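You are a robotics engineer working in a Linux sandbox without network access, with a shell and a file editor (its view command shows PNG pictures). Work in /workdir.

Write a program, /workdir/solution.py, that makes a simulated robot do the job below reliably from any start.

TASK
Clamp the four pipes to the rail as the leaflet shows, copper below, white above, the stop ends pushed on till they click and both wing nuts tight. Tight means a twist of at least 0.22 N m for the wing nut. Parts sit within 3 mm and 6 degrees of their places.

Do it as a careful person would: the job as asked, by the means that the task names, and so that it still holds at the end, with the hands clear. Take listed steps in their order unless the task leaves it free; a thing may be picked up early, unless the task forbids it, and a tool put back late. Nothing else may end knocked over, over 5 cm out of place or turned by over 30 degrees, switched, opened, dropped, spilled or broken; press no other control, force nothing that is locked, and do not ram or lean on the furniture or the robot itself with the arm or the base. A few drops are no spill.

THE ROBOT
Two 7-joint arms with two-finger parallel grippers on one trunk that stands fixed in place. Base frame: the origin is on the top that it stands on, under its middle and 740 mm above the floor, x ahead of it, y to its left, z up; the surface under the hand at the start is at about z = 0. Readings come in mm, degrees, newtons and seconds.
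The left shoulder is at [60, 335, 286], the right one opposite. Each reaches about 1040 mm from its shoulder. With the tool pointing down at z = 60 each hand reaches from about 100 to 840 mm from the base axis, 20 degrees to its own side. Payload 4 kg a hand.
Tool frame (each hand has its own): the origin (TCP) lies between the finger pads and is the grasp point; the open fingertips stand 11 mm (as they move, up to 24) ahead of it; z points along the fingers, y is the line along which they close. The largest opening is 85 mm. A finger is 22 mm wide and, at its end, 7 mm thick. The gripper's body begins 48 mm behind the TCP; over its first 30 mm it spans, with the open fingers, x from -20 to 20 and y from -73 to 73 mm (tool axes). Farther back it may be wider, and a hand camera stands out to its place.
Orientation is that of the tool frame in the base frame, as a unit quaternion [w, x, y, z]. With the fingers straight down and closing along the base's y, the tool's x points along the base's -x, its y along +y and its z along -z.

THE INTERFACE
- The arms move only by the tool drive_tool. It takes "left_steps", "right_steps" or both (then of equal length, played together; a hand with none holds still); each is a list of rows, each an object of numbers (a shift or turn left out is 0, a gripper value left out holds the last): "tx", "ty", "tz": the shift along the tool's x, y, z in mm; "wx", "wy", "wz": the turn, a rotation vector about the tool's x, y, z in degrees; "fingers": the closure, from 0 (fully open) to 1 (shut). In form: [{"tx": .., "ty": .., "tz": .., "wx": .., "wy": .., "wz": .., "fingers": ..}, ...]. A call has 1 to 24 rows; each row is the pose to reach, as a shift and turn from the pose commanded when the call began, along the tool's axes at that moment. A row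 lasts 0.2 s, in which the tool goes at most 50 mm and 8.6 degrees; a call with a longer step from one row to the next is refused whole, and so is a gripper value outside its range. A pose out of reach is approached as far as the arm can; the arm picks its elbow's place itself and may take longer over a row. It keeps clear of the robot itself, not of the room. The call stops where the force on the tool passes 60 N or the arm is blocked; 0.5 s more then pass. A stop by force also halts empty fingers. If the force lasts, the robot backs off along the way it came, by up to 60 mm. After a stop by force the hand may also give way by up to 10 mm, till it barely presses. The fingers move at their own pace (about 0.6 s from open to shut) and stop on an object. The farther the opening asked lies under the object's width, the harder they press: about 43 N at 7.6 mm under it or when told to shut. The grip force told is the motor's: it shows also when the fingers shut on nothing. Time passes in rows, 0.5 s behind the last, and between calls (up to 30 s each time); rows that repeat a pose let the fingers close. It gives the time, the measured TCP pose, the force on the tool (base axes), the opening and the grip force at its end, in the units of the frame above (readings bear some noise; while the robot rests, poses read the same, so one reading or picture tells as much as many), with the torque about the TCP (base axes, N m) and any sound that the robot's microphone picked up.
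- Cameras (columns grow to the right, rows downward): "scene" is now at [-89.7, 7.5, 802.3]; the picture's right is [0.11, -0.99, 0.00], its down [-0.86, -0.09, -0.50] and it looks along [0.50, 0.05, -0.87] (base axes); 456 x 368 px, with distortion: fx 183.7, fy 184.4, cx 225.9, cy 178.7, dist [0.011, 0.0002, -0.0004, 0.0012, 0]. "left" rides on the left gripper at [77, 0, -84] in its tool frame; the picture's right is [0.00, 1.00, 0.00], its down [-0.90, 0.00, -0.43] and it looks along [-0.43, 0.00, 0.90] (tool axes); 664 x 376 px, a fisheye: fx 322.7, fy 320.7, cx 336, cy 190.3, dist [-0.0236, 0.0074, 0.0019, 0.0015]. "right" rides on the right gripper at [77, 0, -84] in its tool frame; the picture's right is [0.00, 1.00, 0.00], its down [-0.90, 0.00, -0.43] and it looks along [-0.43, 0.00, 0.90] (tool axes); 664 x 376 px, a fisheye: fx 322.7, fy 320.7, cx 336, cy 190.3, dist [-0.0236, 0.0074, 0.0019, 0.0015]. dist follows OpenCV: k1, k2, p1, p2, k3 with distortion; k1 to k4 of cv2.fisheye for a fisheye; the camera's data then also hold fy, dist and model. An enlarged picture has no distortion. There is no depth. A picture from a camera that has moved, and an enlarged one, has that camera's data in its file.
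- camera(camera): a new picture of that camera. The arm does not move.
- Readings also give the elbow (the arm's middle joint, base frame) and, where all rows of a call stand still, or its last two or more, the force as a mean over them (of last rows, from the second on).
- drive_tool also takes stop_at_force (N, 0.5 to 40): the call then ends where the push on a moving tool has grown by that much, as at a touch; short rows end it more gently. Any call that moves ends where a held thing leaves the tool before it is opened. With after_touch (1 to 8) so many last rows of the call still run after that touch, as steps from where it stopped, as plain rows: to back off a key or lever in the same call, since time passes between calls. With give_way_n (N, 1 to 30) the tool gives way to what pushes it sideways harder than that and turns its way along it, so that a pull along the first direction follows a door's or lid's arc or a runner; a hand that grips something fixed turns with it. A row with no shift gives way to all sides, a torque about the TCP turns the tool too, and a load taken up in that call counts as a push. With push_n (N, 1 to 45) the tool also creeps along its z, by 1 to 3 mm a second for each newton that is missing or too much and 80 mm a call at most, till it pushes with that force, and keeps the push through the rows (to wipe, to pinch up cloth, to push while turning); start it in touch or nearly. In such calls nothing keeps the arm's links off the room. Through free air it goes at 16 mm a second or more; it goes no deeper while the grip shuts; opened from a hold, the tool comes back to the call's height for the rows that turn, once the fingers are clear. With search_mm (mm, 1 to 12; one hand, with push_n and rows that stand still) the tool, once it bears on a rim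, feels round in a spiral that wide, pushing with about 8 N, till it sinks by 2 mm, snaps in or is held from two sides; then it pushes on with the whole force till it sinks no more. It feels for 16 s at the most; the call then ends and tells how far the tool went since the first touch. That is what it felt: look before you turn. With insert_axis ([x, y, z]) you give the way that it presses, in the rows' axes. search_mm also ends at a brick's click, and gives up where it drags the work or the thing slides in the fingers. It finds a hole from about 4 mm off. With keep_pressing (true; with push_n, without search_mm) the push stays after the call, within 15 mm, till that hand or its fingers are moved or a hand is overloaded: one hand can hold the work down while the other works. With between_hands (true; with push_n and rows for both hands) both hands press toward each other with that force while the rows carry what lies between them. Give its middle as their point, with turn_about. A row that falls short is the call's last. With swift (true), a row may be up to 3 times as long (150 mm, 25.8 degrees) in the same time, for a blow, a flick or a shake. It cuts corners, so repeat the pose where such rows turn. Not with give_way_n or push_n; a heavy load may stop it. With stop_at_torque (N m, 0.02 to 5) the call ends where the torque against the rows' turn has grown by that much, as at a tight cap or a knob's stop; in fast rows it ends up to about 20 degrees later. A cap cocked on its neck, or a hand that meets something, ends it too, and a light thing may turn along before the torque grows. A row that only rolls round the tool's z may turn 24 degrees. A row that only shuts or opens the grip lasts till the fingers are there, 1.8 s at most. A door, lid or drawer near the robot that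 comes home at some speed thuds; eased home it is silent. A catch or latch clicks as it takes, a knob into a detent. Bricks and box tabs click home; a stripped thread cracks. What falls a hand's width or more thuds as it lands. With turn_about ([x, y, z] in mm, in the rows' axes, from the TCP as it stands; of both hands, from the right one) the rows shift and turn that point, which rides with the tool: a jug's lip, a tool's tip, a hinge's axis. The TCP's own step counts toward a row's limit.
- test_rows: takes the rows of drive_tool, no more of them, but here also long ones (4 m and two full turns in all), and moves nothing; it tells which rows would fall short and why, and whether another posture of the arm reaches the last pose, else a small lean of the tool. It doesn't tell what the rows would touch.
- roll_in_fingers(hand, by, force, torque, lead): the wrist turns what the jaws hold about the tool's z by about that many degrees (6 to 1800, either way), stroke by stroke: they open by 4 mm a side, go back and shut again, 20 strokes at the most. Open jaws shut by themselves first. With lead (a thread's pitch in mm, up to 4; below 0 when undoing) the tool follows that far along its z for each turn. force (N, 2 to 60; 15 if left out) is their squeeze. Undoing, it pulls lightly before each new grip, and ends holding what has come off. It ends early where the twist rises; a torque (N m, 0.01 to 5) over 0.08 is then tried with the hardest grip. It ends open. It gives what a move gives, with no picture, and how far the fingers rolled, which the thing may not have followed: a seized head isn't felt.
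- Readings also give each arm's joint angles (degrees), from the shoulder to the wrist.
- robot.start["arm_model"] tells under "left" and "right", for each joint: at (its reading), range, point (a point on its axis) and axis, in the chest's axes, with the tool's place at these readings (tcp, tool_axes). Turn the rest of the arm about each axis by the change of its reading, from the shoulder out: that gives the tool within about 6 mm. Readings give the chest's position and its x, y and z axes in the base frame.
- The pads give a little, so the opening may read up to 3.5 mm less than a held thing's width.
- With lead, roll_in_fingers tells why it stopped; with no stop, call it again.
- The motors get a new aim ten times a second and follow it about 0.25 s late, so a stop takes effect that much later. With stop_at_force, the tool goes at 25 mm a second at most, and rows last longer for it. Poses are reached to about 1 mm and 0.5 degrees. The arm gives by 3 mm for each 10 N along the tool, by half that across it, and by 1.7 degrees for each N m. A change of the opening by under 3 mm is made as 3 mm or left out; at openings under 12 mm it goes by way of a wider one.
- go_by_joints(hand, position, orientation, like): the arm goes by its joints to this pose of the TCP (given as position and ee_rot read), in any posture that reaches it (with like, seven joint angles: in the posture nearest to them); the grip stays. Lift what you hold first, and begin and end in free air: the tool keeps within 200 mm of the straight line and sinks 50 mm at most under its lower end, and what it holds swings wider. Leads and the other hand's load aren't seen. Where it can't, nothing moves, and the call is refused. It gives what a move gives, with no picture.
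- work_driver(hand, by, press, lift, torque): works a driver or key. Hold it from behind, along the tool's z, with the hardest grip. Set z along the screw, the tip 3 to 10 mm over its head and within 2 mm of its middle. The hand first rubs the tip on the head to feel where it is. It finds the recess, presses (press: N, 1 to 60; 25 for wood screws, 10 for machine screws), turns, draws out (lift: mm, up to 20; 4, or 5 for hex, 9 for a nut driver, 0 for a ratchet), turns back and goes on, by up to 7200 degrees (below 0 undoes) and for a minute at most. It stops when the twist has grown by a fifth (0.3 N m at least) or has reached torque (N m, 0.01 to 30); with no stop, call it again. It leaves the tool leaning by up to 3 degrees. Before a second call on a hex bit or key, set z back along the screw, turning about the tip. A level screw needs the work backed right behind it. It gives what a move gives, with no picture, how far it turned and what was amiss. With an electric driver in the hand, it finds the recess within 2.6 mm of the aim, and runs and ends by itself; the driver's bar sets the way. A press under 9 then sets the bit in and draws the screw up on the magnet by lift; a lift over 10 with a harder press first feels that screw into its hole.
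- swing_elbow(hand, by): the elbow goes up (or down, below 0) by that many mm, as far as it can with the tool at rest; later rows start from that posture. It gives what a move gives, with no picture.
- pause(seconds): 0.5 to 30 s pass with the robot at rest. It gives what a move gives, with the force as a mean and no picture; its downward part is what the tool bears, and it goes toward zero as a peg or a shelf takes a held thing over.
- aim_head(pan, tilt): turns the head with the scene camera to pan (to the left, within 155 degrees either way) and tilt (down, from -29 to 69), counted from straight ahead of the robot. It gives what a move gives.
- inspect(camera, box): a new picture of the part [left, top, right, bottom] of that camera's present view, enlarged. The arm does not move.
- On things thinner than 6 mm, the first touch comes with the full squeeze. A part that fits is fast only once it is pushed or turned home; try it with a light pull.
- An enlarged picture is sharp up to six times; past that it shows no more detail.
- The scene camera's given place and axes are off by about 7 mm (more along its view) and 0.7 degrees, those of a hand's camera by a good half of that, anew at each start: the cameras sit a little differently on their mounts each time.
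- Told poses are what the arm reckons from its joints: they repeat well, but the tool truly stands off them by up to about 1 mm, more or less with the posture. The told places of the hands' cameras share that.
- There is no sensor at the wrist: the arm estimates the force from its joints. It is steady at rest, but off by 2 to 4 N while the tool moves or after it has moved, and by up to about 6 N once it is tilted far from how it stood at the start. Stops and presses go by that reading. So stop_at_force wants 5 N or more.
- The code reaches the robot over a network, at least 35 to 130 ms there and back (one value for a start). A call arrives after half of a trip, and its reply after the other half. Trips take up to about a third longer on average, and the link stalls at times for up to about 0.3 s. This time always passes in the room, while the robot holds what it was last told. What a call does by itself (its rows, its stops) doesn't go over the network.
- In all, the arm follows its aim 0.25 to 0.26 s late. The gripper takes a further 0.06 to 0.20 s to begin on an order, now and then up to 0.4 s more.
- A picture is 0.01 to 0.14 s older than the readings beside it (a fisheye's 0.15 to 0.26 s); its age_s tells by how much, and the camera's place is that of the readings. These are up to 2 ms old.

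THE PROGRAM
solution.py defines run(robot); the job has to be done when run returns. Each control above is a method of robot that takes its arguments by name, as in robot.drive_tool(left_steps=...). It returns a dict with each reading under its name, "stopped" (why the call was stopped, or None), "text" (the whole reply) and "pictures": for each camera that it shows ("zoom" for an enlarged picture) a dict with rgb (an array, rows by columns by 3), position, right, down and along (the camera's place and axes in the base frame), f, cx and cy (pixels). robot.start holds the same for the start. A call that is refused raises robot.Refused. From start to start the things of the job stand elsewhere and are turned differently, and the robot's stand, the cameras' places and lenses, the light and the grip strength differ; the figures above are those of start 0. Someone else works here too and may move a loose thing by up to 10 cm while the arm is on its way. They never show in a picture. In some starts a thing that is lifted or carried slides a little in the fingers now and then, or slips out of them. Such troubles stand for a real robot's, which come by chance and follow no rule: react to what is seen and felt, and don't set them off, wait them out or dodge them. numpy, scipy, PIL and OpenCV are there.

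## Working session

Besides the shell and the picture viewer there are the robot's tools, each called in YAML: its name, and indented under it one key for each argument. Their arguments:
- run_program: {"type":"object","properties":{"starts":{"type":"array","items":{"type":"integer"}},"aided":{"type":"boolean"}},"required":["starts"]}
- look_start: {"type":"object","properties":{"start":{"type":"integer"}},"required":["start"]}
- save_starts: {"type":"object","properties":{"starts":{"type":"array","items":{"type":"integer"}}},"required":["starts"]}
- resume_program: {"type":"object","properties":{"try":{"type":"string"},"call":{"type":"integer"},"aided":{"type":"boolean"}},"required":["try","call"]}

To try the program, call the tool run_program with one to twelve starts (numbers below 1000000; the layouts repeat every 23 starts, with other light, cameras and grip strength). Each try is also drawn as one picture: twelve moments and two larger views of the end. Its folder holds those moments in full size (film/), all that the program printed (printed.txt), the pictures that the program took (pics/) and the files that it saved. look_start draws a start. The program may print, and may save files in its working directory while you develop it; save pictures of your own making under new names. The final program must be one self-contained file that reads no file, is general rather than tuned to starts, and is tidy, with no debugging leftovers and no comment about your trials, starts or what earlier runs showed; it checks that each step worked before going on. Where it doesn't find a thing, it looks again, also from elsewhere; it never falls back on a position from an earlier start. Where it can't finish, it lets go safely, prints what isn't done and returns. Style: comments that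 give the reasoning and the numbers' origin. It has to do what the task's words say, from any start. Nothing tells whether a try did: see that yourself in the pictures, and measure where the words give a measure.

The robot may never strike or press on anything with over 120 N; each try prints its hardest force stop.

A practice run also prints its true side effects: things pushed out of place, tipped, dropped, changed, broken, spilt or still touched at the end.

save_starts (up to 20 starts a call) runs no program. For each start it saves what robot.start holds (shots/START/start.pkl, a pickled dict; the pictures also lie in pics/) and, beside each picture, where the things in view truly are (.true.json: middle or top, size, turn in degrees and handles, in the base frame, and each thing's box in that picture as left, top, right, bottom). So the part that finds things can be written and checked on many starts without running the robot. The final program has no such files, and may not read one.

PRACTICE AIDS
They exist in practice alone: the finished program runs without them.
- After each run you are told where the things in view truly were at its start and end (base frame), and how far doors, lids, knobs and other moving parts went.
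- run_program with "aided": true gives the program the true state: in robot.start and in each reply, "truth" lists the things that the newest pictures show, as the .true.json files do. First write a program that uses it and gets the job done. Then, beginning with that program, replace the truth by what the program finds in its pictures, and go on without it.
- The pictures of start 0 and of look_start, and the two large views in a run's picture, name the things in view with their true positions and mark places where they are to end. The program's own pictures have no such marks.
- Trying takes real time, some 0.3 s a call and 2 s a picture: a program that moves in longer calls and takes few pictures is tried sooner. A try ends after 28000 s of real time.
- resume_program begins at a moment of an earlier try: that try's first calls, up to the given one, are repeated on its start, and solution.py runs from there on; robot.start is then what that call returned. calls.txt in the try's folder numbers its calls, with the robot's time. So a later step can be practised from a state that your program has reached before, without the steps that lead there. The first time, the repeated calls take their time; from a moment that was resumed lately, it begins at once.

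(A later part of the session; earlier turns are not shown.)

run_program:
  starts: [115,116,117,118,119,120,121]

```text
start 115: the program ran to its end; ended at 1389 s after 840 calls; force stops 0; side effects: none; picture: runs/044_start115/film.png
truly, at the start (base frame, mm): green clamp half middle [205.0, 333.0, 10.0], turned 32.0 degrees; black middle clamp middle [217.0, -49.0, 22.0], turned 135.0 degrees; green clamp half middle [130.0, 1.0, 10.0], turned 160.0 degrees; clamp cover plate middle [318.0, 222.0, 16.0], turned 112.0 degrees; green clamp half middle [233.0, 76.0, 10.0], turned 139.0 degrees; black middle clamp middle [279.0, -191.0, 22.0], turned 153.0 degrees; green clamp half middle [107.0, 99.0, 10.0], turned 121.0 degrees; clamp cover plate middle [293.0, 285.0, 16.0], turned 112.0 degrees; copper pipe length middle [592.0, -220.0, 25.0], turned 161.0 degrees; copper pipe length middle [649.0, -239.0, 25.0], turned 161.0 degrees; white pipe length middle [706.0, -259.0, 25.0], turned 161.0 degrees; white pipe length middle [762.0, -278.0, 25.0], turned 161.0 degrees; wing nut middle [456.0, 177.0, 9.0], turned 128.0 degrees; wing nut middle [532.0, -48.0, 9.0], turned 58.0 degrees; pipe stop end middle [437.0, 79.0, 14.0], turned -179.0 degrees; pipe stop end middle [542.0, 88.0, 14.0], turned 120.0 degrees
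truly, at the end (base frame, mm): green clamp half middle [358.0, -18.0, 32.0], turned 135.0 degrees; black middle clamp middle [477.0, -138.0, 64.0], turned 135.0 degrees; green clamp half middle [357.0, -17.0, 96.0], turned 135.0 degrees; clamp cover plate middle [478.0, -137.0, 108.0], turned -45.0 degrees; green clamp half middle [477.0, -138.0, 32.0], turned 135.0 degrees; black middle clamp middle [357.0, -17.0, 64.0], turned 135.0 degrees; green clamp half middle [477.0, -138.0, 96.0], turned 135.0 degrees; clamp cover plate middle [357.0, -17.0, 108.0], turned -45.0 degrees; copper pipe length middle [435.0, -61.0, 42.0], turned 45.0 degrees; copper pipe length middle [399.0, -95.0, 42.0], turned 45.0 degrees; white pipe length middle [435.0, -60.0, 86.0], turned 45.0 degrees; white pipe length middle [399.0, -95.0, 86.0], turned 45.0 degrees; wing nut middle [477.0, -138.0, 121.0], turned -18.0 degrees; wing nut middle [357.0, -18.0, 121.0], turned 152.0 degrees; pipe stop end middle [342.0, 33.0, 42.0], turned -135.0 degrees; pipe stop end middle [342.0, 34.0, 86.0], turned -137.0 degrees
   13.14]
[711 1176s] in hand wing nut 0.78 [ 0.78  0.49 -1.8   0.    1.84  0.  ] 18
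[713 1181s]   short 0.6 [1.4 0.7 1.9]
[718 1187s] examine wing nut 0.87 [  3.4    0.     0.55   0.    -3.5  -19.76]
[718 1187s] pick left wing nut 8.27 [519.41 107.7   28.06] [-213.65    0.  ] 52 False
[723 1195s]   short -0.65 [0.8 1.5 1.7]
[726 1199s] set down 2.9 [580.    35.     8.31] [ 60. -60.]
[729 1204s] in hand wing nut 0.96 [-0.97 -0.13  0.28  0.   -1.92 -0.  ] 42
[731 1209s]   short 0.25 [1.8 1.9 2.1]
[737 1218s] examine wing nut 0.95 [ -0.25   6.04   0.    -0.27  -0.04 176.78]
[737 1218s] pick left wing nut 2.27 [583.51  39.93  27.2 ] [-221.12    0.  ] 38 True
[741 1225s]   short -0.79 [0.3 0.  2.1]
[747 1232s] in hand wing nut 0.94 [-0.25 -0.08 -0.63 -0.   -0.   -0.  ] 18
[752 1241s]   touch [0. 0.] -0.87 143.8 [-0.2 -0.3  4.1]
[755 1248s]   pull 143.1 143.1 [-1.3  3.5 -7.6] [ 0.05  0.07 -0.01]
[761 1258s]   stroke 0.0 93.1 6.83 5.85 18 [-5.6  0.1  0.7] [-0.06  0.19  0.06]
[767 1269s]   stroke 0.0 95.1 5.73 5.24 18 [-2.2  1.6  0.1] [ 0.01  0.13 -0.14]
[773 1278s]   stroke 52.25 124.9 4.83 4.81 18 [-0.5 -1.   1.1] [0.2  0.07 0.08]
[774 1279s]      48.25 [ 0.   -0.07  0.11] -0.03
[775 1280s]      44.25 [0.09 0.18 0.09] -0.03
[776 1281s]      40.25 [0.12 0.09 0.22] -0.03
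[777 1282s]      36.25 [0.22 0.04 0.13] -0.03
[778 1283s]      32.25 [0.07 0.12 0.13] -0.03
[779 1284s]      28.25 [0.2  0.23 0.11] -0.03
[780 1285s]      24.25 [0.21 0.21 0.08] -0.03
[781 1286s]      20.25 [0.09 0.18 0.05] -0.03
[782 1287s]      16.25 [0.03 0.17 0.11] -0.03
[783 1288s]      12.25 [-0.01  0.17  0.1 ] -0.03
[784 1289s]      8.25 [-0.08 -0.03  0.05] -0.03
[785 1290s]      4.25 [-0.25  0.15  0.  ] -0.03
[786 1291s]      0.25 [-0.41  0.09  0.03] -0.03
[792 1301s]   stroke 0.0 100.9 4.43 4.0 18 [-3.1  2.9 -0.3] [-0.21  0.17  0.1 ]
[798 1312s]   stroke 0.0 100.8 3.43 3.38 18 [-4.  -0.4  1.2] [-0.09 -0.01 -0.02]
[804 1322s]   stroke 0.0 100.8 2.93 2.75 18 [-2.5  0.5  1.3] [-0.24  0.28  0.04]
[810 1332s]   stroke 0.0 100.8 2.63 2.13 18 [-3.8  1.2  1.1] [-0.05  0.16 -0.01]
[816 1342s]   stroke 0.0 101.1 1.73 1.5 17 [-3.2 -0.2  1.7] [-0.13  0.06 -0.07]
[822 1356s]   stroke 0.0 43.3 0.93 0.88 17 [ 0.1  0.2 -0.3] [0.1 0.  0. ]
[828 1368s]   stroke 0.0 34.3 0.83 0.28 16 [0.3 3.2 1.4] [-0.15  0.08  0.06]
[833 1378s]   stroke 107.84 123.8 0.73 0.05 17 [1.6 1.3 0.8] [-0.14  0.18 -0.04]
[834 1379s]      103.84 [0.05 0.24 0.45] -0.0
[835 1380s]      99.84 [-0.05 -0.33  0.75] -0.0
[840 1389s] DONE

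start 116: the program ran to its end; ended at 1516 s after 901 calls; force stops 0; side effects: none; picture: runs/044_start116/film.png
truly, at the start (base frame, mm): green clamp half middle [285.0, 78.0, 10.0], turned -74.0 degrees; black middle clamp middle [211.0, -157.0, 22.0], turned 112.0 degrees; green clamp half middle [164.0, 93.0, 10.0], turned 121.0 degrees; clamp cover plate middle [296.0, 264.0, 16.0], turned 138.0 degrees; green clamp half middle [355.0, 185.0, 10.0], turned 145.0 degrees; black middle clamp middle [-34.0, 225.0, 22.0], turned -61.0 degrees; green clamp half middle [133.0, 227.0, 10.0], turned 116.0 degrees; clamp cover plate middle [245.0, 310.0, 16.0], turned 138.0 degrees; copper pipe length middle [642.0, -230.0, 25.0], turned 146.0 degrees; copper pipe length middle [691.0, -263.0, 25.0], turned 146.0 degrees; white pipe length middle [741.0, -297.0, 25.0], turned 146.0 degrees; white pipe length middle [790.0, -331.0, 25.0], turned 146.0 degrees; wing nut middle [619.0, -93.0, 9.0], turned -104.0 degrees; wing nut middle [388.0, 128.0, 9.0], turned -19.0 degrees; pipe stop end middle [495.0, -226.0, 14.0], turned -176.0 degrees; pipe stop end middle [520.0, 40.0, 14.0], turned -95.0 degrees
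truly, at the end (base frame, mm): green clamp half middle [477.0, -138.0, 32.0], turned -45.0 degrees; black middle clamp middle [478.0, -138.0, 64.0], turned 135.0 degrees; green clamp half middle [478.0, -138.0, 96.0], turned 135.0 degrees; clamp cover plate middle [357.0, -17.0, 108.0], turned 135.0 degrees; green clamp half middle [357.0, -17.0, 32.0], turned 135.0 degrees; black middle clamp middle [358.0, -18.0, 64.0], turned -45.0 degrees; green clamp half middle [357.0, -17.0, 96.0], turned 135.0 degrees; clamp cover plate middle [478.0, -137.0, 108.0], turned -45.0 degrees; copper pipe length middle [435.0, -60.0, 42.0], turned 45.0 degrees; copper pipe length middle [399.0, -95.0, 42.0], turned 45.0 degrees; white pipe length middle [435.0, -60.0, 86.0], turned 45.0 degrees; white pipe length middle [399.0, -95.0, 86.0], turned 45.0 degrees; wing nut middle [477.0, -138.0, 121.0], turned 26.0 degrees; wing nut middle [357.0, -18.0, 121.0], turned -180.0 degrees; pipe stop end middle [306.0, -1.0, 86.0], turned -135.0 degrees; pipe stop end middle [342.0, 34.0, 42.0], turned -135.0 degrees
38 -0.49 -0.09]
[770 1291s]      133.38 [-0.06 -0.25  0.42] -0.03
[771 1292s]      129.38 [-0.79 -0.08  0.37] -0.03
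[772 1293s]      125.38 [-0.55  0.    0.37] -0.03
[773 1294s]      121.38 [0.16 0.08 0.32] -0.03
[774 1295s]      117.38 [-0.52 -0.21  0.3 ] -0.03
[775 1296s]      113.38 [-0.6   0.04  0.24] -0.03
[776 1297s]      109.38 [-0.42 -0.37  0.12] -0.03
[777 1298s]      105.38 [-0.23 -0.24  0.21] -0.03
[778 1299s]      101.38 [0.05 0.12 0.08] -0.03
[779 1300s]      97.38 [-0.19 -0.23 -0.03] -0.03
[780 1301s]      93.38 [-0.45 -0.14 -0.25] -0.03
[781 1302s]      89.38 [-0.25  0.33  0.04] -0.03
[782 1303s]      85.38 [-0.35  0.07  0.35] -0.03
[783 1304s]      81.38 [-0.28 -0.14  0.51] -0.03
SAVED 17 call 785 cpu 144 wall 1501
[792 1325s] examine wing nut 0.91 [ 0.05 -0.    1.3  -0.1  -1.91 -2.56]
[792 1325s] pick left wing nut 9.52 [386.94 124.41  23.09] [70.76  0.  ] 52 False
[797 1334s]   short -0.35 [ 0.3  0.  -1.1]
[800 1337s] set down 2.95 [545.   70.    8.3] [ 60. -60.]
[803 1340s] in hand wing nut 0.98 [-1.4   0.19  0.98  0.    2.79 -0.  ] 42
[805 1346s]   short 0.44 [-0.7  5.1  4. ]
[811 1355s] examine wing nut 0.93 [-1.42  8.41 -0.   -0.   -0.    3.62]
[811 1355s] pick left wing nut 2.2 [547.94  78.    27.18] [-206.18    0.  ] 38 True
[815 1362s]   short -0.48 [-0.2 -0.5 -0.1]
[821 1369s] in hand wing nut 0.83 [-0.99  0.24  0.04  0.   -0.35 -0.  ] 18
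[825 1375s]   touch [0. 0.] -0.37 144.0 [-0.4 -0.9  0.7]
[828 1382s]   pull 143.0 143.0 [-0.3 -0.5 -9. ] [-0.09 -0.15  0.09]
[835 1394s]   stroke 0.0 105.2 5.63 6.01 18 [-0.7  0.5 -0.1] [0.14 0.07 0.07]
[841 1405s]   stroke 0.0 105.2 4.53 5.38 18 [-3.  -0.4 -1.6] [ 0.16 -0.03  0.06]
[847 1415s]   stroke 0.0 105.1 4.03 4.76 18 [-2.5 -1.5 -0.1] [0.18 0.15 0.13]
[853 1425s]   stroke 0.0 104.9 3.93 4.13 18 [-4.   2.2 -1.1] [ 0.01  0.31 -0.03]
[859 1436s]   stroke 0.0 104.8 3.33 3.51 18 [-4.5  2.4 -1.6] [0.23 0.24 0.07]
[865 1447s]   stroke 0.0 105.0 2.53 2.88 18 [-5.1  1.9  0.4] [ 0.16  0.19 -0.03]
[871 1458s]   stroke 0.0 104.9 1.43 2.26 18 [-6.   3.  -0.7] [ 0.17  0.28 -0.02]
[877 1469s]   stroke 0.0 105.1 1.43 1.63 18 [-6.7  2.1 -0.5] [0.29 0.29 0.22]
[883 1482s]   stroke 0.0 47.5 1.33 1.01 18 [-3.6 -0.5  0.3] [0.15 0.19 0.16]
[889 1495s]   stroke 0.0 35.0 0.13 0.4 18 [-1.   1.7  0.2] [0.16 0.25 0.1 ]
[894 1504s]   stroke 138.06 152.3 0.13 0.27 17 [ 0.8  0.1 -0.9] [ 0.18 -0.02  0.11]
[895 1505s]      134.06 [ 0.17 -0.08  0.56] 0.06
[896 1506s]      130.06 [ 0.19 -0.22  0.59] 0.06
[901 1516s] DONE

start 117: the program ran to its end; ended at 1629 s after 951 calls; force stops 0; side effects: none; picture: runs/044_start117/film.png
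truly, at the start (base frame, mm): green clamp half middle [162.0, -9.0, 10.0], turned 128.0 degrees; black middle clamp middle [235.0, -81.0, 22.0], turned -169.0 degrees; green clamp half middle [128.0, 52.0, 10.0], turned 127.0 degrees; clamp cover plate middle [279.0, 124.0, 16.0], turned 109.0 degrees; green clamp half middle [306.0, 24.0, 10.0], turned 159.0 degrees; black middle clamp middle [495.0, 77.0, 22.0], turned 9.0 degrees; green clamp half middle [100.0, 170.0, 10.0], turned 122.0 degrees; clamp cover plate middle [257.0, 188.0, 16.0], turned 109.0 degrees; copper pipe length middle [643.0, -301.0, 25.0], turned 147.0 degrees; copper pipe length middle [693.0, -335.0, 25.0], turned 147.0 degrees; white pipe length middle [743.0, -368.0, 25.0], turned 147.0 degrees; white pipe length middle [793.0, -401.0, 25.0], turned 147.0 degrees; wing nut middle [315.0, -201.0, 9.0], turned -51.0 degrees; wing nut middle [197.0, 236.0, 9.0], turned -93.0 degrees; pipe stop end middle [548.0, -250.0, 14.0], turned 134.0 degrees; pipe stop end middle [757.0, -155.0, 14.0], turned 8.0 degrees
truly, at the end (base frame, mm): green clamp half middle [358.0, -88.0, 32.0], turned 135.0 degrees; black middle clamp middle [357.0, -88.0, 64.0], turned 135.0 degrees; green clamp half middle [477.0, -208.0, 96.0], turned 135.0 degrees; clamp cover plate middle [477.0, -208.0, 108.0], turned -45.0 degrees; green clamp half middle [478.0, -209.0, 32.0], turned 135.0 degrees; black middle clamp middle [477.0, -209.0, 64.0], turned -45.0 degrees; green clamp half middle [357.0, -88.0, 96.0], turned 135.0 degrees; clamp cover plate middle [358.0, -88.0, 108.0], turned -45.0 degrees; copper pipe length middle [435.0, -131.0, 42.0], turned 45.0 degrees; copper pipe length middle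 [400.0, -166.0, 42.0], turned 45.0 degrees; white pipe length middle [435.0, -131.0, 86.0], turned 45.0 degrees; white pipe length middle [399.0, -166.0, 86.0], turned 45.0 degrees; wing nut middle [357.0, -88.0, 121.0], turned 151.0 degrees; wing nut middle [477.0, -209.0, 121.0], turned 31.0 degrees; pipe stop end middle [342.0, -38.0, 42.0], turned -135.0 degrees; pipe stop end middle [306.0, -72.0, 86.0], turned -135.0 degrees
7 1345s]   stroke 0.0 100.4 2.12 3.14 18 [-1.  -4.7 -1.5] [ 0.34 -0.23  0.11]
[803 1355s]   stroke 0.0 100.4 2.12 2.51 18 [ 2.5 -4.7 -0.9] [0.47 0.26 0.07]
[809 1365s]   stroke 0.0 100.5 1.02 1.89 18 [ 1.4 -4.1 -1. ] [0.38 0.04 0.02]
[815 1377s]   stroke 0.0 43.9 1.22 1.26 18 [-2.5 -4.7 -0.6] [ 0.4  -0.39  0.12]
[820 1388s]   stroke 0.0 35.6 0.62 0.68 18 [-0.2 -2.9  0.4] [ 0.37 -0.28  0.13]
[826 1401s]   stroke 0.0 28.4 -0.38 0.07 18 [ 1.2 -1.5  0.3] [ 0.03 -0.27  0.17]
[831 1411s]   stroke 97.34 114.9 -0.38 -0.21 17 [-0.9 -1.1 -1.8] [ 0.23 -0.33  0.08]
[832 1412s]      93.34 [ 0.35 -0.23  0.56] 0.09
[833 1413s]      89.34 [ 0.26 -0.33  0.9 ] 0.09
SAVED 17 call 835 cpu 210 wall 1523
[842 1433s] examine wing nut 0.96 [-0.8   0.04  0.22 -0.09 -1.77 -3.77]
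[842 1433s] pick left wing nut 7.52 [ 309.82 -204.99   25.32] [39. 15.] 52 False
[847 1442s]   short -0.35 [-1.3  0.6  0.1]
[850 1446s] set down 3.55 [510.   35.    8.3] [ 60. -60.]
[853 1452s] in hand wing nut 0.93 [-0.88  0.14  0.24  0.   -1.09 -0.  ] 42
[855 1457s]   short -0.67 [1.4 2.8 1.8]
[860 1464s] examine wing nut 0.95 [ 0.26  2.11 -0.    0.   -0.    0.71]
[860 1464s] pick left wing nut 2.15 [511.29  36.68  27.18] [-209.67    0.  ] 38 True
[864 1472s]   short 0.22 [0.  0.4 1. ]
[870 1479s] in hand wing nut 0.93 [-0.84  0.15  0.42  0.   -0.24 -0.  ] 18
[875 1489s]   touch [0. 0.] -0.01 144.7 [-0.9  0.9  3.3]
[878 1496s]   pull 143.6 143.7 [-1.4  1.1 -4.6] [ 0.11 -0.31 -0.01]
[884 1506s]   stroke 0.0 78.0 5.79 6.35 18 [-5.1  1.7  0.4] [ 0.13 -0.13  0.02]
[890 1517s]   stroke 0.0 92.4 5.09 5.72 18 [-5.2 -0.1  1.9] [ 0.06 -0.11  0.1 ]
[896 1527s]   stroke 0.0 92.3 4.89 5.1 18 [-3.9  3.2  0.5] [-0.23 -0.1   0.07]
[902 1538s]   stroke 0.0 92.6 3.89 4.47 18 [-6.9 -0.7  1.5] [ 0.09 -0.39 -0.06]
[908 1549s]   stroke 0.0 92.6 3.39 3.85 18 [-6.   1.9  0.6] [-0.01 -0.07  0.1 ]
[914 1559s]   stroke 0.0 92.8 2.99 3.22 18 [-6.4  2.3  0.4] [-0.06 -0.32 -0.01]
[920 1571s]   stroke 0.0 92.8 2.19 2.6 18 [-6.7  1.6  0.3] [-0.09 -0.17  0.06]
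[926 1581s]   stroke 0.0 92.9 1.49 1.97 18 [-6.5  1.1 -0.2] [-0.16 -0.25 -0.08]
[932 1594s]   stroke 0.0 37.8 1.09 1.35 18 [-2.7  0.9  1.6] [-0.15 -0.08  0.08]
[938 1606s]   stroke 0.0 28.4 0.49 0.75 18 [-3.1  2.5  1.2] [-0.11 -0.14  0.16]
[943 1616s]   stroke 126.62 141.3 0.49 0.57 16 [1.2 0.6 1.4] [-0.08  0.18 -0.11]
[944 1617s]      122.62 [-0.26 -0.04  0.48] 0.04
[945 1618s]      118.62 [-0.18 -0.05  0.52] 0.04
[946 1619s]      114.62 [-0.08 -0.32  0.56] 0.04
[951 1629s] DONE

start 118: the program ran to its end; ended at 1596 s after 919 calls; force stops 0; side effects: none; picture: runs/044_start118/film.png
truly, at the start (base frame, mm): green clamp half middle [228.0, 73.0, 10.0], turned -108.0 degrees; black middle clamp middle [144.0, -6.0, 22.0], turned -15.0 degrees; green clamp half middle [128.0, 100.0, 10.0], turned 130.0 degrees; clamp cover plate middle [70.0, 184.0, 16.0], turned 139.0 degrees; green clamp half middle [130.0, 241.0, 10.0], turned 51.0 degrees; green clamp half middle [-64.0, 106.0, 10.0], turned 121.0 degrees; clamp cover plate middle [18.0, 228.0, 16.0], turned 139.0 degrees; copper pipe length middle [491.0, -287.0, 25.0], turned 126.0 degrees; copper pipe length middle [527.0, -335.0, 25.0], turned 126.0 degrees; white pipe length middle [562.0, -384.0, 25.0], turned 126.0 degrees; white pipe length middle [597.0, -432.0, 25.0], turned 126.0 degrees; wing nut middle [48.0, -115.0, 9.0], turned -174.0 degrees; wing nut middle [489.0, -131.0, 9.0], turned -117.0 degrees; pipe stop end middle [589.0, -141.0, 14.0], turned -130.0 degrees; pipe stop end middle [335.0, -311.0, 14.0], turned 22.0 degrees; pipe stop end middle [281.0, 3.0, 14.0], turned -119.0 degrees
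truly, at the end (base frame, mm): green clamp half middle [336.0, -208.0, 32.0], turned 135.0 degrees; black middle clamp middle [336.0, -208.0, 64.0], turned -45.0 degrees; green clamp half middle [336.0, -209.0, 96.0], turned 135.0 degrees; clamp cover plate middle [336.0, -209.0, 108.0], turned -45.0 degrees; green clamp half middle [216.0, -88.0, 32.0], turned 135.0 degrees; black middle clamp middle [215.0, -88.0, 64.0], turned 135.0 degrees; green clamp half middle [216.0, -88.0, 96.0], turned 134.0 degrees; clamp cover plate middle [215.0, -89.0, 108.0], turned -45.0 degrees; copper pipe length middle [294.0, -130.0, 42.0], turned 45.0 degrees; copper pipe length middle [259.0, -167.0, 42.0], turned 45.0 degrees; white pipe length middle [258.0, -166.0, 86.0], turned 45.0 degrees; white pipe length middle [293.0, -130.0, 86.0], turned 45.0 degrees; wing nut middle [216.0, -88.0, 121.0], turned 160.0 degrees; wing nut middle [336.0, -209.0, 121.0], turned 30.0 degrees; pipe stop end middle [166.0, -74.0, 42.0], turned 45.0 degrees; pipe stop end middle [165.0, -72.0, 86.0], turned 45.0 degrees
[771 1321s]   stroke 0.0 93.8 3.08 2.46 18 [-1.2 -3.5  3.9] [ 0.05 -0.23  0.07]
[777 1332s]   stroke 0.0 95.9 2.28 1.84 18 [-0.9 -3.9  0.7] [ 0.01 -0.21 -0.08]
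[783 1344s]   stroke 0.0 49.9 1.38 1.21 18 [-0.4 -3.7  1.5] [ 0.11 -0.16 -0.04]
[788 1356s]   stroke 0.0 49.8 0.48 0.64 18 [-1.  -2.1  2.6] [ 0.03 -0.22  0.03]
[793 1366s]   stroke 88.85 117.9 0.78 0.34 17 [-0.5  0.   0.4] [-0.02  0.   -0.01]
[794 1368s]      84.85 [ 0.58 -0.27  0.49] 0.01
[795 1368s]      80.85 [-0.12 -0.28  0.42] 0.01
[796 1370s]      76.85 [-0.27 -0.04  0.44] 0.01
[797 1371s]      72.85 [-0.14  0.01  0.54] 0.01
SAVED 17 call 799 cpu 157 wall 1509
[807 1394s] examine wing nut 0.88 [ 1.88  0.12  0.34  0.14 -2.33  3.06]
[807 1394s] pick left wing nut 14.93 [  48.04 -112.47   23.1 ] [-83.34   0.  ] 52 False
[812 1403s]   short -0.36 [ 1.6 -0.5  0.9]
[815 1407s] set down 3.88 [440.  -35.    8.3] [ 30. -60.]
[820 1416s] in hand wing nut 0.95 [-0.15  0.09  0.26  0.   -1.31  0.  ] 42
[822 1422s]   short -0.48 [-1.3 -1.6  2.4]
[827 1429s] examine wing nut 0.95 [ 0.56  8.98  0.    0.   -0.   -3.53]
[827 1429s] pick left wing nut 2.17 [448.07 -31.02  27.18] [-243.71    0.  ] 38 True
[831 1437s]   short -0.08 [ 0.3 -1.2  0.9]
[837 1445s] in hand wing nut 0.85 [ 0.12  0.11  0.43  0.   -0.68 -0.  ] 18
[841 1452s]   touch [0. 0.] -0.56 144.7 [1.6 0.  3.8]
[844 1459s]   pull 143.5 143.5 [ 0.2 -2.2 -7.3] [-0.04  0.05 -0.09]
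[851 1470s]   stroke 0.0 101.8 5.54 5.62 18 [ 2.6  0.5 -0.2] [-0.05 -0.11 -0.16]
[857 1481s]   stroke 0.0 102.2 4.94 4.99 18 [ 2.   0.1 -0.3] [ 0.04 -0.03  0.02]
[863 1492s]   stroke 0.0 101.9 4.04 4.37 18 [ 1.5 -0.4  0.1] [ 0.01  0.06 -0.12]
[869 1502s]   stroke 0.0 102.1 3.14 3.74 18 [ 2.8 -1.7  0.3] [ 0.17 -0.03 -0.15]
[875 1513s]   stroke 0.0 102.3 3.04 3.12 18 [2.4 0.  0.1] [-0.06 -0.13 -0.06]
[881 1523s]   stroke 0.0 102.4 2.14 2.49 18 [0.7 0.3 0.1] [ 0.03 -0.07 -0.08]
[887 1534s]   stroke 0.0 101.7 2.04 1.87 18 [2.8 0.5 0.3] [ 0.04 -0.06 -0.02]
[893 1546s]   stroke 0.0 44.6 1.84 1.24 18 [ 2.9  0.9 -0.1] [-0.12  0.06 -0.12]
[899 1559s]   stroke 0.0 42.6 0.24 0.62 18 [ 2.7 -0.1  0.7] [ 0.13  0.12 -0.03]
[905 1573s]   stroke 0.0 43.3 0.44 -0.01 16 [-1.3  1.   0.7] [-0.11  0.2   0.07]
[910 1582s]   stroke 159.9 175.7 0.34 -0.08 17 [-0.3 -0.4 -0.2] [ 0.03 -0.1  -0.11]
[911 1583s]      155.9 [-0.11  0.2   0.34] -0.08
[912 1584s]      151.9 [-0.03 -0.09  0.39] -0.08
[913 1585s]      147.9 [-0.02 -0.52  0.22] -0.08
[914 1586s]      143.9 [0.   0.2  0.57] -0.08
[919 1596s] DONE

start 119: the program ran to its end; ended at 1619 s after 982 calls; force stops 0; side effects: none; picture: runs/044_start119/film.png
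truly, at the start (base frame, mm): green clamp half middle [251.0, 354.0, 10.0], turned -68.0 degrees; black middle clamp middle [243.0, -5.0, 22.0], turned 122.0 degrees; green clamp half middle [102.0, 87.0, 10.0], turned 154.0 degrees; clamp cover plate middle [301.0, 143.0, 16.0], turned 107.0 degrees; green clamp half middle [480.0, 72.0, 10.0], turned -43.0 degrees; black middle clamp middle [129.0, -19.0, 22.0], turned -58.0 degrees; green clamp half middle [86.0, 173.0, 10.0], turned 121.0 degrees; clamp cover plate middle [281.0, 208.0, 16.0], turned 107.0 degrees; copper pipe length middle [687.0, -178.0, 25.0], turned 110.0 degrees; copper pipe length middle [707.0, -235.0, 25.0], turned 110.0 degrees; white pipe length middle [727.0, -291.0, 25.0], turned 110.0 degrees; white pipe length middle [747.0, -348.0, 25.0], turned 110.0 degrees; wing nut middle [551.0, -158.0, 9.0], turned 89.0 degrees; wing nut middle [490.0, 172.0, 9.0], turned -107.0 degrees; pipe stop end middle [585.0, 62.0, 14.0], turned 43.0 degrees; pipe stop end middle [347.0, -194.0, 14.0], turned 116.0 degrees
truly, at the end (base frame, mm): green clamp half middle [357.0, -17.0, 32.0], turned 135.0 degrees; black middle clamp middle [478.0, -137.0, 64.0], turned 135.0 degrees; green clamp half middle [478.0, -137.0, 96.0], turned 135.0 degrees; clamp cover plate middle [478.0, -137.0, 108.0], turned 135.0 degrees; green clamp half middle [478.0, -137.0, 32.0], turned -45.0 degrees; black middle clamp middle [357.0, -17.0, 64.0], turned -45.0 degrees; green clamp half middle [358.0, -17.0, 96.0], turned -45.0 degrees; clamp cover plate middle [357.0, -17.0, 108.0], turned -45.0 degrees; copper pipe length middle [435.0, -59.0, 42.0], turned 45.0 degrees; copper pipe length middle [399.0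, -95.0, 42.0], turned 45.0 degrees; white pipe length middle [435.0, -59.0, 86.0], turned 45.0 degrees; white pipe length middle [399.0, -95.0, 86.0], turned 45.0 degrees; wing nut middle [357.0, -18.0, 121.0], turned 179.0 degrees; wing nut middle [477.0, -138.0, 121.0], turned 32.0 degrees; pipe stop end middle [306.0, -2.0, 42.0], turned -135.0 degrees; pipe stop end middle [341.0, 34.0, 42.0], turned -134.0 degrees
.9] [-0.26  0.14  0.08]
[838 1361s]   stroke 0.0 97.7 0.99 1.76 18 [-0.8 -1.2  0.8] [-0.04 -0.02 -0.05]
[844 1373s]   stroke 0.0 39.7 0.59 1.14 18 [-1.7  1.2  0.7] [-0.12 -0.14 -0.06]
[850 1385s]   stroke 0.0 28.7 -0.11 0.55 18 [-0.7 -2.3  2.4] [-0.26 -0.03  0.  ]
[856 1397s]   stroke 0.0 23.9 -0.61 -0.07 18 [-1.6  1.3  1.1] [-0.28 -0.18 -0.07]
[861 1407s]   stroke 92.71 108.2 -1.11 -0.37 17 [-0.9  0.7  1.1] [-0.02 -0.16  0.08]
[862 1408s]      88.71 [-0.33  0.14  0.53] -0.0
[863 1409s]      84.71 [-0.35 -0.24  0.48] -0.0
SAVED 17 call 865 cpu 191 wall 1518
[872 1429s] examine wing nut 0.91 [ 0.83  0.29 -1.42 -0.24  0.69  2.05]
[872 1429s] pick left wing nut 13.21 [ 256.53 -267.91   29.49] [ 89.56 -15.23] 52 False
[877 1436s]   short -0.78 [-1.5 -1.9  0.1]
[880 1440s] set down 3.36 [ 195.  -210.     8.3] [-180.   45.]
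[883 1447s] in hand wing nut 0.96 [ 0.33 -0.34 -1.36 -0.    1.06  0.  ] 42
[885 1452s]   short -0.03 [-2.6 -1.8  0.3]
[890 1459s] examine wing nut 0.89 [-1.81  8.78 -0.   -0.   -0.    4.84]
[890 1459s] pick left wing nut 2.09 [ 203.93 -209.24   27.19] [88.03  0.  ] 38 True
[894 1465s]   short -0.09 [-2.5 -1.3 -1. ]
[900 1473s] in hand wing nut 0.61 [-1.05 -0.27  1.37 -0.   -1.   -0.  ] 18
[904 1479s]   touch [0. 0.] -0.91 144.0 [-2.9 -1.2  3.7]
[907 1486s]   pull 142.9 142.9 [ 0.6 -2.4 -8.1] [ 0.25  0.01 -0.04]
[914 1497s]   stroke 0.0 83.1 5.39 5.37 16 [-2.4 -1.5 -0.4] [ 0.36 -0.32 -0.1 ]
[919 1507s]   stroke 0.0 93.8 5.19 4.79 16 [-4.9 -1.   1.5] [ 0.12 -0.38 -0.02]
[925 1517s]   stroke 0.0 95.7 4.49 4.18 16 [-3.9  0.3 -1.1] [ 0.18 -0.36 -0.13]
[931 1527s]   stroke 0.0 98.0 3.99 3.57 16 [-3.9 -1.4 -0.7] [ 0.32 -0.29 -0.08]
[937 1538s]   stroke 0.0 97.9 2.89 2.94 16 [-2.3 -0.2 -2.8] [-0.05 -0.29 -0.08]
[943 1548s]   stroke 0.0 98.3 2.39 2.32 16 [-5.  -1.9 -1. ] [ 0.2  -0.42  0.06]
[949 1558s]   stroke 0.0 98.7 1.89 1.69 16 [-2.3  0.8  0.6] [ 0.03 -0.25 -0.01]
[955 1571s]   stroke 0.0 40.0 1.09 1.07 16 [-1.7 -1.7  0.8] [ 0.32 -0.32 -0.11]
[961 1583s]   stroke 0.0 29.6 0.79 0.48 16 [-1.5 -1.2 -0.2] [ 0.36 -0.1  -0.19]
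[967 1596s]   stroke 0.0 26.7 0.29 -0.14 16 [-1.9 -1.7  1. ] [ 0.31 -0.09  0.03]
[972 1604s]   stroke 145.79 160.3 0.19 -0.25 16 [-2.7 -1.3  0.2] [ 0.35 -0.5  -0.11]
[973 1605s]      141.79 [ 0.25 -0.26  0.31] -0.05
[974 1606s]      137.79 [ 0.17 -0.45  0.46] -0.05
[975 1607s]      133.79 [ 0.43 -0.4   0.31] -0.05
[976 1608s]      129.79 [ 0.34 -0.49  0.46] -0.05
[977 1609s]      125.79 [ 0.15 -0.06  0.43] -0.05
[982 1619s] DONE

start 120: the program ran to its end; ended at 1514 s after 935 calls; force stops 0; side effects: none; picture: runs/044_start120/film.png
truly, at the start (base frame, mm): green clamp half middle [522.0, 95.0, 10.0], turned -42.0 degrees; black middle clamp middle [356.0, 82.0, 22.0], turned -47.0 degrees; green clamp half middle [162.0, 35.0, 10.0], turned 94.0 degrees; clamp cover plate middle [243.0, 219.0, 16.0], turned 112.0 degrees; green clamp half middle [296.0, 142.0, 10.0], turned 112.0 degrees; black middle clamp middle [372.0, 270.0, 22.0], turned -171.0 degrees; green clamp half middle [62.0, 120.0, 10.0], turned 154.0 degrees; clamp cover plate middle [218.0, 283.0, 16.0], turned 112.0 degrees; copper pipe length middle [675.0, -241.0, 25.0], turned 154.0 degrees; copper pipe length middle [729.0, -268.0, 25.0], turned 154.0 degrees; white pipe length middle [783.0, -295.0, 25.0], turned 154.0 degrees; white pipe length middle [837.0, -321.0, 25.0], turned 154.0 degrees; wing nut middle [606.0, -24.0, 9.0], turned 163.0 degrees; wing nut middle [335.0, -35.0, 9.0], turned 29.0 degrees; pipe stop end middle [491.0, -12.0, 14.0], turned 73.0 degrees; pipe stop end middle [267.0, -99.0, 14.0], turned 11.0 degrees
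truly, at the end (base frame, mm): green clamp half middle [513.0, -173.0, 32.0], turned -45.0 degrees; black middle clamp middle [512.0, -173.0, 64.0], turned -45.0 degrees; green clamp half middle [513.0, -173.0, 96.0], turned 135.0 degrees; clamp cover plate middle [513.0, -173.0, 108.0], turned 135.0 degrees; green clamp half middle [393.0, -53.0, 32.0], turned -45.0 degrees; black middle clamp middle [392.0, -52.0, 64.0], turned 135.0 degrees; green clamp half middle [393.0, -53.0, 96.0], turned 135.0 degrees; clamp cover plate middle [393.0, -53.0, 108.0], turned 135.0 degrees; copper pipe length middle [470.0, -95.0, 42.0], turned 45.0 degrees; copper pipe length middle [434.0, -130.0, 42.0], turned 45.0 degrees; white pipe length middle [471.0, -96.0, 86.0], turned 45.0 degrees; white pipe length middle [436.0, -131.0, 86.0], turned 45.0 degrees; wing nut middle [392.0, -53.0, 121.0], turned 38.0 degrees; wing nut middle [513.0, -173.0, 121.0], turned -116.0 degrees; pipe stop end middle [377.0, -2.0, 86.0], turned -134.0 degrees; pipe stop end middle [377.0, -2.0, 42.0], turned -135.0 degrees
ne wing nut 0.94 [-3.18 -0.01  1.42  0.   -0.07 18.54]
[811 1299s] pick right wing nut 8.27 [477.23 114.85  27.79] [-60.08   0.  ] 52 False
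[818 1320s]   short -1.0 [1.3 0.9 2.1]
[821 1324s] set down 2.19 [475.  105.    8.3] [-60. -60.]
[824 1329s] in hand wing nut 0.97 [-1.25 -0.22 -0.22 -0.   -2.01  0.  ] 42
[826 1335s]   short 0.26 [ 2.7  0.1 -1.2]
[831 1342s] examine wing nut 0.96 [  1.67   6.38   0.    -0.     0.   178.21]
[831 1342s] pick right wing nut 2.25 [477.54  98.92  27.18] [-144.49    0.  ] 38 True
[835 1349s]   short 0.02 [3.  0.3 1.5]
[841 1354s] in hand wing nut 0.54 [ 0.63 -0.78 -2.14 -0.   -0.32  0.  ] 18
[845 1361s]   touch [0. 0.] -0.78 143.9 [ 2.4 -1.6  4.8]
[848 1367s]   pull 143.1 143.1 [ 3.7 -0.2 -6.9] [ 0.28  0.47 -0.03]
[854 1377s]   stroke 0.0 83.6 6.32 5.87 18 [ 1.8 -4.7  0.7] [ 0.22  0.34 -0.06]
[859 1387s]   stroke 0.0 95.7 4.62 5.3 18 [-1.6 -5.7  1. ] [-0.01  0.33 -0.02]
[865 1398s]   stroke 0.0 97.7 4.22 4.69 18 [ 2.7 -4.6 -0.6] [ 0.17  0.41 -0.04]
[871 1408s]   stroke 0.0 100.5 3.62 4.08 17 [-0.3 -3.5  0.5] [ 0.17 -0.01  0.21]
[877 1418s]   stroke 0.0 100.7 2.62 3.46 17 [ 2.3 -4.6  0. ] [-0.14  0.43  0.05]
[883 1429s]   stroke 0.0 101.1 2.52 2.83 17 [ 1.5 -5.5  2.9] [ 0.19  0.2  -0.01]
[889 1439s]   stroke 0.0 101.5 1.62 2.21 16 [ 0.4 -4.2 -0.7] [-0.08 -0.03 -0.09]
[895 1450s]   stroke 0.0 101.1 0.92 1.58 16 [ 4.  -4.1  0.4] [-0.11  0.79  0.  ]
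[901 1463s]   stroke 0.0 43.4 0.82 0.96 17 [ 1.9 -2.   0.5] [ 0.07  0.16 -0.01]
[906 1476s]   stroke 0.0 33.8 -0.28 0.37 17 [ 4.1 -1.   0. ] [0.06 0.52 0.1 ]
[911 1485s]   stroke 145.49 159.6 -0.18 0.26 16 [1.5 1.2 0.3] [-0.29  0.39  0.06]
[912 1486s]      141.49 [-0.16  0.29  0.25] 0.0
[913 1487s]      137.49 [0.04 0.33 0.38] 0.0
[914 1488s]      133.49 [ 0.18 -0.04  0.39] 0.0
[915 1488s]      129.49 [0.24 0.08 0.39] 0.0
[916 1489s]      125.49 [-0.37 -0.06  0.3 ] 0.0
[917 1490s]      121.49 [0.39 0.3  0.26] 0.0
[918 1491s]      117.49 [-0.37  0.05  0.23] 0.0
[919 1492s]      113.49 [0.28 0.21 0.31] 0.0
[920 1493s]      109.49 [-0.19  0.03  0.22] 0.0
[921 1494s]      105.49 [-0.1   0.04  0.27] 0.0
[922 1495s]      101.49 [ 0.1   0.25 -0.05] 0.0
[923 1496s]      97.49 [-0.06  0.37  0.05] 0.0
[924 1497s]      93.49 [ 0.05 -0.01  0.06] 0.0
[925 1498s]      89.49 [-0.3  -0.05  0.1 ] 0.0
[926 1499s]      85.49 [-0.11  0.38  0.32] 0.0
[927 1500s]      81.49 [-0.59  0.15  0.45] 0.0
[928 1501s]      77.49 [-0.19  0.26  0.45] 0.0
[929 1502s]      73.49 [0.31 0.38 0.73] 0.0
[935 1514s] DONE

start 121: the program ran to its end; ended at 1411 s after 853 calls; force stops 0; side effects: none; picture: runs/044_start121/film.png
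truly, at the start (base frame, mm): green clamp half middle [30.0, 174.0, 10.0], turned -47.0 degrees; black middle clamp middle [263.0, 28.0, 22.0], turned -143.0 degrees; green clamp half middle [131.0, -40.0, 10.0], turned 151.0 degrees; clamp cover plate middle [292.0, 123.0, 16.0], turned 105.0 degrees; green clamp half middle [419.0, 61.0, 10.0], turned -47.0 degrees; black middle clamp middle [342.0, -245.0, 22.0], turned -113.0 degrees; green clamp half middle [135.0, 80.0, 10.0], turned 135.0 degrees; clamp cover plate middle [274.0, 189.0, 16.0], turned 105.0 degrees; copper pipe length middle [577.0, -300.0, 25.0], turned 135.0 degrees; copper pipe length middle [620.0, -343.0, 25.0], turned 135.0 degrees; white pipe length middle [662.0, -385.0, 25.0], turned 135.0 degrees; white pipe length middle [704.0, -428.0, 25.0], turned 135.0 degrees; wing nut middle [426.0, 154.0, 9.0], turned -45.0 degrees; wing nut middle [325.0, 51.0, 9.0], turned 102.0 degrees; pipe stop end middle [388.0, -320.0, 14.0], turned 57.0 degrees; pipe stop end middle [314.0, -46.0, 14.0], turned 114.0 degrees
truly, at the end (base frame, mm): green clamp half middle [357.0, -88.0, 32.0], turned -45.0 degrees; black middle clamp middle [478.0, -208.0, 64.0], turned 135.0 degrees; green clamp half middle [357.0, -88.0, 96.0], turned 135.0 degrees; clamp cover plate middle [477.0, -208.0, 108.0], turned 135.0 degrees; green clamp half middle [478.0, -209.0, 32.0], turned -45.0 degrees; black middle clamp middle [357.0, -88.0, 64.0], turned -45.0 degrees; green clamp half middle [477.0, -208.0, 96.0], turned 135.0 degrees; clamp cover plate middle [357.0, -88.0, 108.0], turned 135.0 degrees; copper pipe length middle [435.0, -130.0, 42.0], turned 45.0 degrees; copper pipe length middle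 [400.0, -166.0, 42.0], turned 45.0 degrees; white pipe length middle [435.0, -130.0, 86.0], turned 45.0 degrees; white pipe length middle [400.0, -166.0, 86.0], turned 45.0 degrees; wing nut middle [357.0, -88.0, 121.0], turned -179.0 degrees; wing nut middle [477.0, -209.0, 121.0], turned 32.0 degrees; pipe stop end middle [341.0, -37.0, 86.0], turned 45.0 degrees; pipe stop end middle [306.0, -73.0, 86.0], turned 45.0 degrees
[0.14 0.13 0.  ]
[698 1146s]   stroke 0.0 103.9 3.3 2.92 18 [-1.3 -4.6 -1.7] [-0.13  0.26  0.08]
[704 1157s]   stroke 0.0 104.1 2.1 2.3 18 [-1.4 -6.1 -2.4] [ 0.15 -0.06  0.12]
[710 1168s]   stroke 0.0 103.9 1.4 1.67 18 [ 0.1 -6.4  0.2] [ 0.34  0.16 -0.2 ]
[716 1180s]   stroke 0.0 47.2 0.9 1.05 18 [ 0.8 -0.7 -0.4] [ 0.06  0.13 -0.11]
[722 1192s]   stroke 0.0 36.8 0.3 0.45 18 [ 0.  -3.1 -0.8] [-0.15  0.38 -0.01]
[728 1204s]   stroke 0.0 29.4 0.0 -0.16 18 [-0.5 -3.7 -0.4] [-0.04  0.13 -0.09]
[733 1214s]   stroke 98.49 116.0 -0.2 -0.43 17 [ 1.5 -0.4 -1.3] [ 0.02  0.28 -0.12]
[734 1215s]      94.49 [0.01 0.03 0.44] 0.0
[735 1216s]      90.49 [-0.05  0.23  0.5 ] 0.0
SAVED 17 call 737 cpu 149 wall 1305
[744 1235s] examine wing nut 0.92 [  2.12   0.3    0.99   2.15 -14.31   8.88]
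[744 1235s] pick left wing nut 6.61 [415.27 143.45  24.3 ] [45.16 45.  ] 52 False
[749 1244s]   short -1.21 [ 1.6 -0.2  0.7]
[752 1247s] set down 2.75 [510.   35.    8.3] [ 60.   -44.92]
[755 1253s] in hand wing nut 0.98 [-0.3   0.36 -1.16 -0.   -0.13  0.  ] 42
[757 1258s]   short 1.38 [-2.5 -0.6  2.1]
[763 1267s] examine wing nut 0.96 [ -0.75  -1.93   0.     0.    -0.   179.5 ]
[763 1267s] pick left wing nut 2.27 [508.39  33.7   27.18] [-210.33    0.  ] 38 True
[767 1274s]   short 0.32 [-0.7  1.2  0.5]
[773 1280s] in hand wing nut 0.84 [-0.15  0.4   0.31 -0.   -1.19 -0.  ] 18
[777 1287s]   touch [0. 0.] -0.57 144.5 [-1.  -0.1  2.8]
[780 1294s]   pull 144.8 144.9 [-0.1 -2.2 -6.7] [-0.28 -0.15 -0.05]
[787 1305s]   stroke 0.0 103.4 7.53 7.11 18 [-2.9  0.3  2.1] [ 0.02 -0.21  0.04]
[793 1314s]   stroke 0.0 103.5 7.63 6.48 18 [-1.8 -2.   2.3] [-0.24 -0.1  -0.03]
[799 1324s]   stroke 0.0 103.2 6.43 5.86 18 [-3.1  0.4  2.3] [-0.02 -0.3  -0.15]
[805 1334s]   stroke 0.0 103.2 6.03 5.23 18 [-4.3 -0.5  0.4] [-0.34 -0.14  0.03]
[811 1344s]   stroke 0.0 103.5 5.43 4.61 18 [-2.2 -3.   1.3] [ 0.17 -0.14  0.01]
[817 1354s]   stroke 0.0 103.5 5.13 3.98 18 [-3.3 -1.3  1.9] [-0.17 -0.17  0.02]
[823 1364s]   stroke 0.0 103.5 4.43 3.36 18 [-0.9 -2.1  3.7] [-0.09 -0.24 -0.07]
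[829 1373s]   stroke 0.0 103.5 3.53 2.73 18 [-2.7  0.6  2.6] [-0.12 -0.23 -0.11]
[835 1383s]   stroke 0.0 103.3 3.53 2.11 18 [-2.8 -1.9  3. ] [-0.24 -0.19 -0.14]
[841 1393s]   stroke 0.0 103.3 2.83 1.48 17 [ 0.7 -1.   1.9] [-0.02 -0.19 -0.04]
[846 1401s]   stroke 155.4 183.0 1.23 1.39 17 [-1.7 -1.  -0.2] [ 0.19 -0.27  0.06]
[847 1402s]      151.4 [ 0.1  -0.15  0.43] -0.04
[848 1403s]      147.4 [-0.01 -0.18  0.46] -0.04
[853 1411s] DONE
```

```bash
cd /workdir; for d in runs/044_*; do echo == $d; grep -n 'SETBACK\|!!\|stray\| clear ' $d/printed.txt | grep -v "snap" | cut -c1-170; grep -c "snap" $d/printed.txt; done
```

```text
== runs/044_start115
8
== runs/044_start116
41:[107 189s] clear stop end [-156.65   48.64   13.92]
8
== runs/044_start117
2:   ?? 51 left hand would fall short: row 4, 5, 6, 7, 8, 9, 10, 11, 12 (row 4: joint 6, 7 at its end (1 is at the shoulder); short by 15.0 mm and 21.0 degrees; no clear 
3:   ?? 52 left hand would fall short: row 5, 6, 7, 8 (row 5: joint 6 at its end (1 is at the shoulder); short by 43.0 mm and 21.0 degrees; no clear posture reaches the l
4:   ?? 53 left hand would fall short: row 4 (row 4: joint 4 at its end (1 is at the shoulder); short by 44.0 mm and 22.0 degrees; no clear posture reaches the last pose 
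5:   ?? 54 left hand would fall short: row 5, 6, 7, 8 (row 5: joint 4, 6 at its end (1 is at the shoulder); short by 9.0 mm and 4.0 degrees; no clear posture reaches the 
44:[135 237s] clear stop end [-164.99  -20.83   14.22]
51:[152 268s] clear black clamp [176.42  79.49  22.22]
8
== runs/044_start118
28:[107 199s] SETBACK the right hand closed to 0 mm instead of 30
46:[158 285s] clear stop end [-157.35   73.16   14.13]
53:[176 324s] clear black clamp [192.79  -8.6   22.13]
221:[604 1044s] SETBACK the right arm has no way to [220. -83. 173.]
225:   ?? 615 right hand would fall short: row 9 (row 9: the arm would meet the other arm; short by 36.0 mm and 2.0 degrees; no clear posture reaches the last pose from h
226:   ?? 616 right hand would fall short: row 11 (row 11: the arm would meet the other arm; short by 36.0 mm and 2.0 degrees; no clear posture reaches the last pose from
227:   ?? 617 right hand would fall short: row 14 (row 14: the arm would meet the other arm; short by 34.0 mm and 1.0 degrees; no clear posture reaches the last pose from
228:   ?? 618 right hand would fall short: row 16 (row 16: the arm would meet the other arm; short by 34.0 mm and 1.0 degrees; no clear posture reaches the last pose from
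229:   ?? 619 right hand would fall short: row 15 (row 15: the arm would meet the other arm; short by 34.0 mm and 1.0 degrees; no clear posture reaches the last pose from
8
== runs/044_start119
36:[116 202s] SETBACK the right hand closed to 0 mm instead of 30
37:   ?? 122 right hand would fall short: row 1, 2, 3 (row 1: the arm would meet the other arm; short by 9.0 mm and 2.0 degrees; no clear posture reaches the last pose fr
38:   ?? 123 right hand would fall short: row 18 (row 18: the arm would meet the other arm; short by 41.0 mm and 1.0 degrees; no clear posture reaches the last pose from 
39:   ?? 124 right hand would fall short: row 17, 18 (row 17: the arm would meet the other arm; short by 40.0 mm and 1.0 degrees; no clear posture reaches the last pose f
40:   ?? 125 right hand would fall short: row 17, 18 (row 17: the arm would meet the other arm; short by 27.0 mm and 0.0 degrees; no clear posture reaches the last pose f
41:   ?? 126 right hand would fall short: row 6, 7, 8, 9, 10, 11, 12, 13, 17, 18 (row 6: the arm would meet the robot's body; short by 47.0 mm and 1.0 degrees; no clear p
51:[155 258s] clear wing nut [-149.31  -36.69    9.08]
55:   !! 167 drive_tool None stopped in row 1 (right hand): the held thing left the tool; the commanded pose is now the measured one
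59:[176 307s] clear black clamp [174.46  71.45  22.26]
165:   !! 454 drive_tool thud stopped in row 3 (right hand): the held thing left the tool; the commanded pose is now the measured one
167:[454 741s] SETBACK the stop end slipped out of the right hand
201:   !! 543 drive_tool thud stopped in row 13 (right hand): the held thing left the tool; the commanded pose is now the measured one
203:[543 879s] SETBACK the stop end slipped out of the right hand
232:[614 991s] SETBACK the left hand can't rise
276:   !! 745 drive_tool thud stopped in row 15 (left hand): the held thing left the tool; the commanded pose is now the measured one
278:[745 1208s] SETBACK the wing nut slipped out of the left hand
8
== runs/044_start120
1:   ?? 45 left hand would fall short: row 4, 5, 6, 7, 8, 9, 10, 11, 12 (row 4: joint 6, 7 at its end (1 is at the shoulder); short by 14.0 mm and 20.0 degrees; no clear 
2:   ?? 46 left hand would fall short: row 6, 7, 8, 9, 10, 11, 12, 13, 14 (row 6: joint 6, 7 at its end (1 is at the shoulder); short by 12.0 mm and 7.0 degrees; no clear
3:   ?? 47 left hand would fall short: row 8, 9, 10, 11, 12, 13, 14, 15, 16, 17, 18 (row 8: joint 6, 7 at its end (1 is at the shoulder); short by 14.0 mm and 8.0 degrees
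4:   ?? 48 left hand would fall short: row 4 (row 4: joint 4 at its end (1 is at the shoulder); short by 38.0 mm and 19.0 degrees; no clear posture reaches the last pose 
5:   ?? 49 left hand would fall short: row 5, 6, 7, 8 (row 5: joint 4 at its end (1 is at the shoulder); short by 4.0 mm and 2.0 degrees; no clear posture reaches the las
47:[136 227s] clear wing nut [141.7   31.46   8.66]
154:[411 662s] SETBACK the right arm has no way to [ 419. -115.  169.]
282:   !! 791 drive_tool None stopped in row 3 (right hand): the arm was blocked (upper arm on something outside); the commanded pose is now the measured one
284:[791 1272s] SETBACK the right arm didn't arrive: stopped in row 3 (right hand): the arm was blocked (upper arm on something outside); the commanded pose is now the me
8
== runs/044_start121
1:   ?? 44 left hand would fall short: row 20, 21, 22 (row 20: joint 4 at its end (1 is at the shoulder); short by 48.0 mm and 4.0 degrees; no clear posture reaches the l
2:   ?? 45 left hand would fall short: row 4, 5, 6, 7, 8, 9, 10, 11, 12 (row 4: joint 6, 7 at its end (1 is at the shoulder); short by 15.0 mm and 22.0 degrees; no clear 
3:   ?? 46 left hand would fall short: row 1, 2, 18, 19, 20, 21, 22 (row 1: joint 6 at its end (1 is at the shoulder); short by 18.0 mm and 0.0 degrees; no clear posture 
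4:   ?? 47 left hand would fall short: row 6, 7, 8, 9, 10, 11, 12, 13, 14, 15, 16 (row 6: joint 6, 7 at its end (1 is at the shoulder); short by 15.0 mm and 23.0 degrees;
5:   ?? 48 left hand would fall short: row 4 (row 4: joint 4 at its end (1 is at the shoulder); short by 44.0 mm and 22.0 degrees; no clear posture reaches the last pose 
39:[93 181s] SETBACK the right hand closed to 0 mm instead of 30
40:   ?? 99 right hand would fall short: row 2, 3 (row 2: the arm would meet the other arm; short by 11.0 mm and 3.0 degrees; no clear posture reaches the last pose from 
41:   ?? 100 right hand would fall short: row 4 (row 4: the arm would meet the other arm; short by 35.0 mm and 12.0 degrees; no clear posture reaches the last pose from h
42:   ?? 101 right hand would fall short: row 4, 5, 6 (row 4: the arm would meet the other arm; short by 21.0 mm and 7.0 degrees; no clear posture reaches the last pose f
43:   ?? 102 right hand would fall short: row 14 (row 14: the arm would meet the other arm; short by 28.0 mm and 1.0 degrees; no clear posture reaches the last pose from 
44:   ?? 103 right hand would fall short: row 2, 3, 4, 5, 6, 7, 8, 9, 10, 11, 12, 16 (row 2: the arm would meet the robot's body; short by 8.0 mm and 0.0 degrees; no clea
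54:[131 232s] clear wing nut [207.26 -73.26   8.97]
61:[152 269s] clear stop end [144.93   0.72  14.15]
8
```

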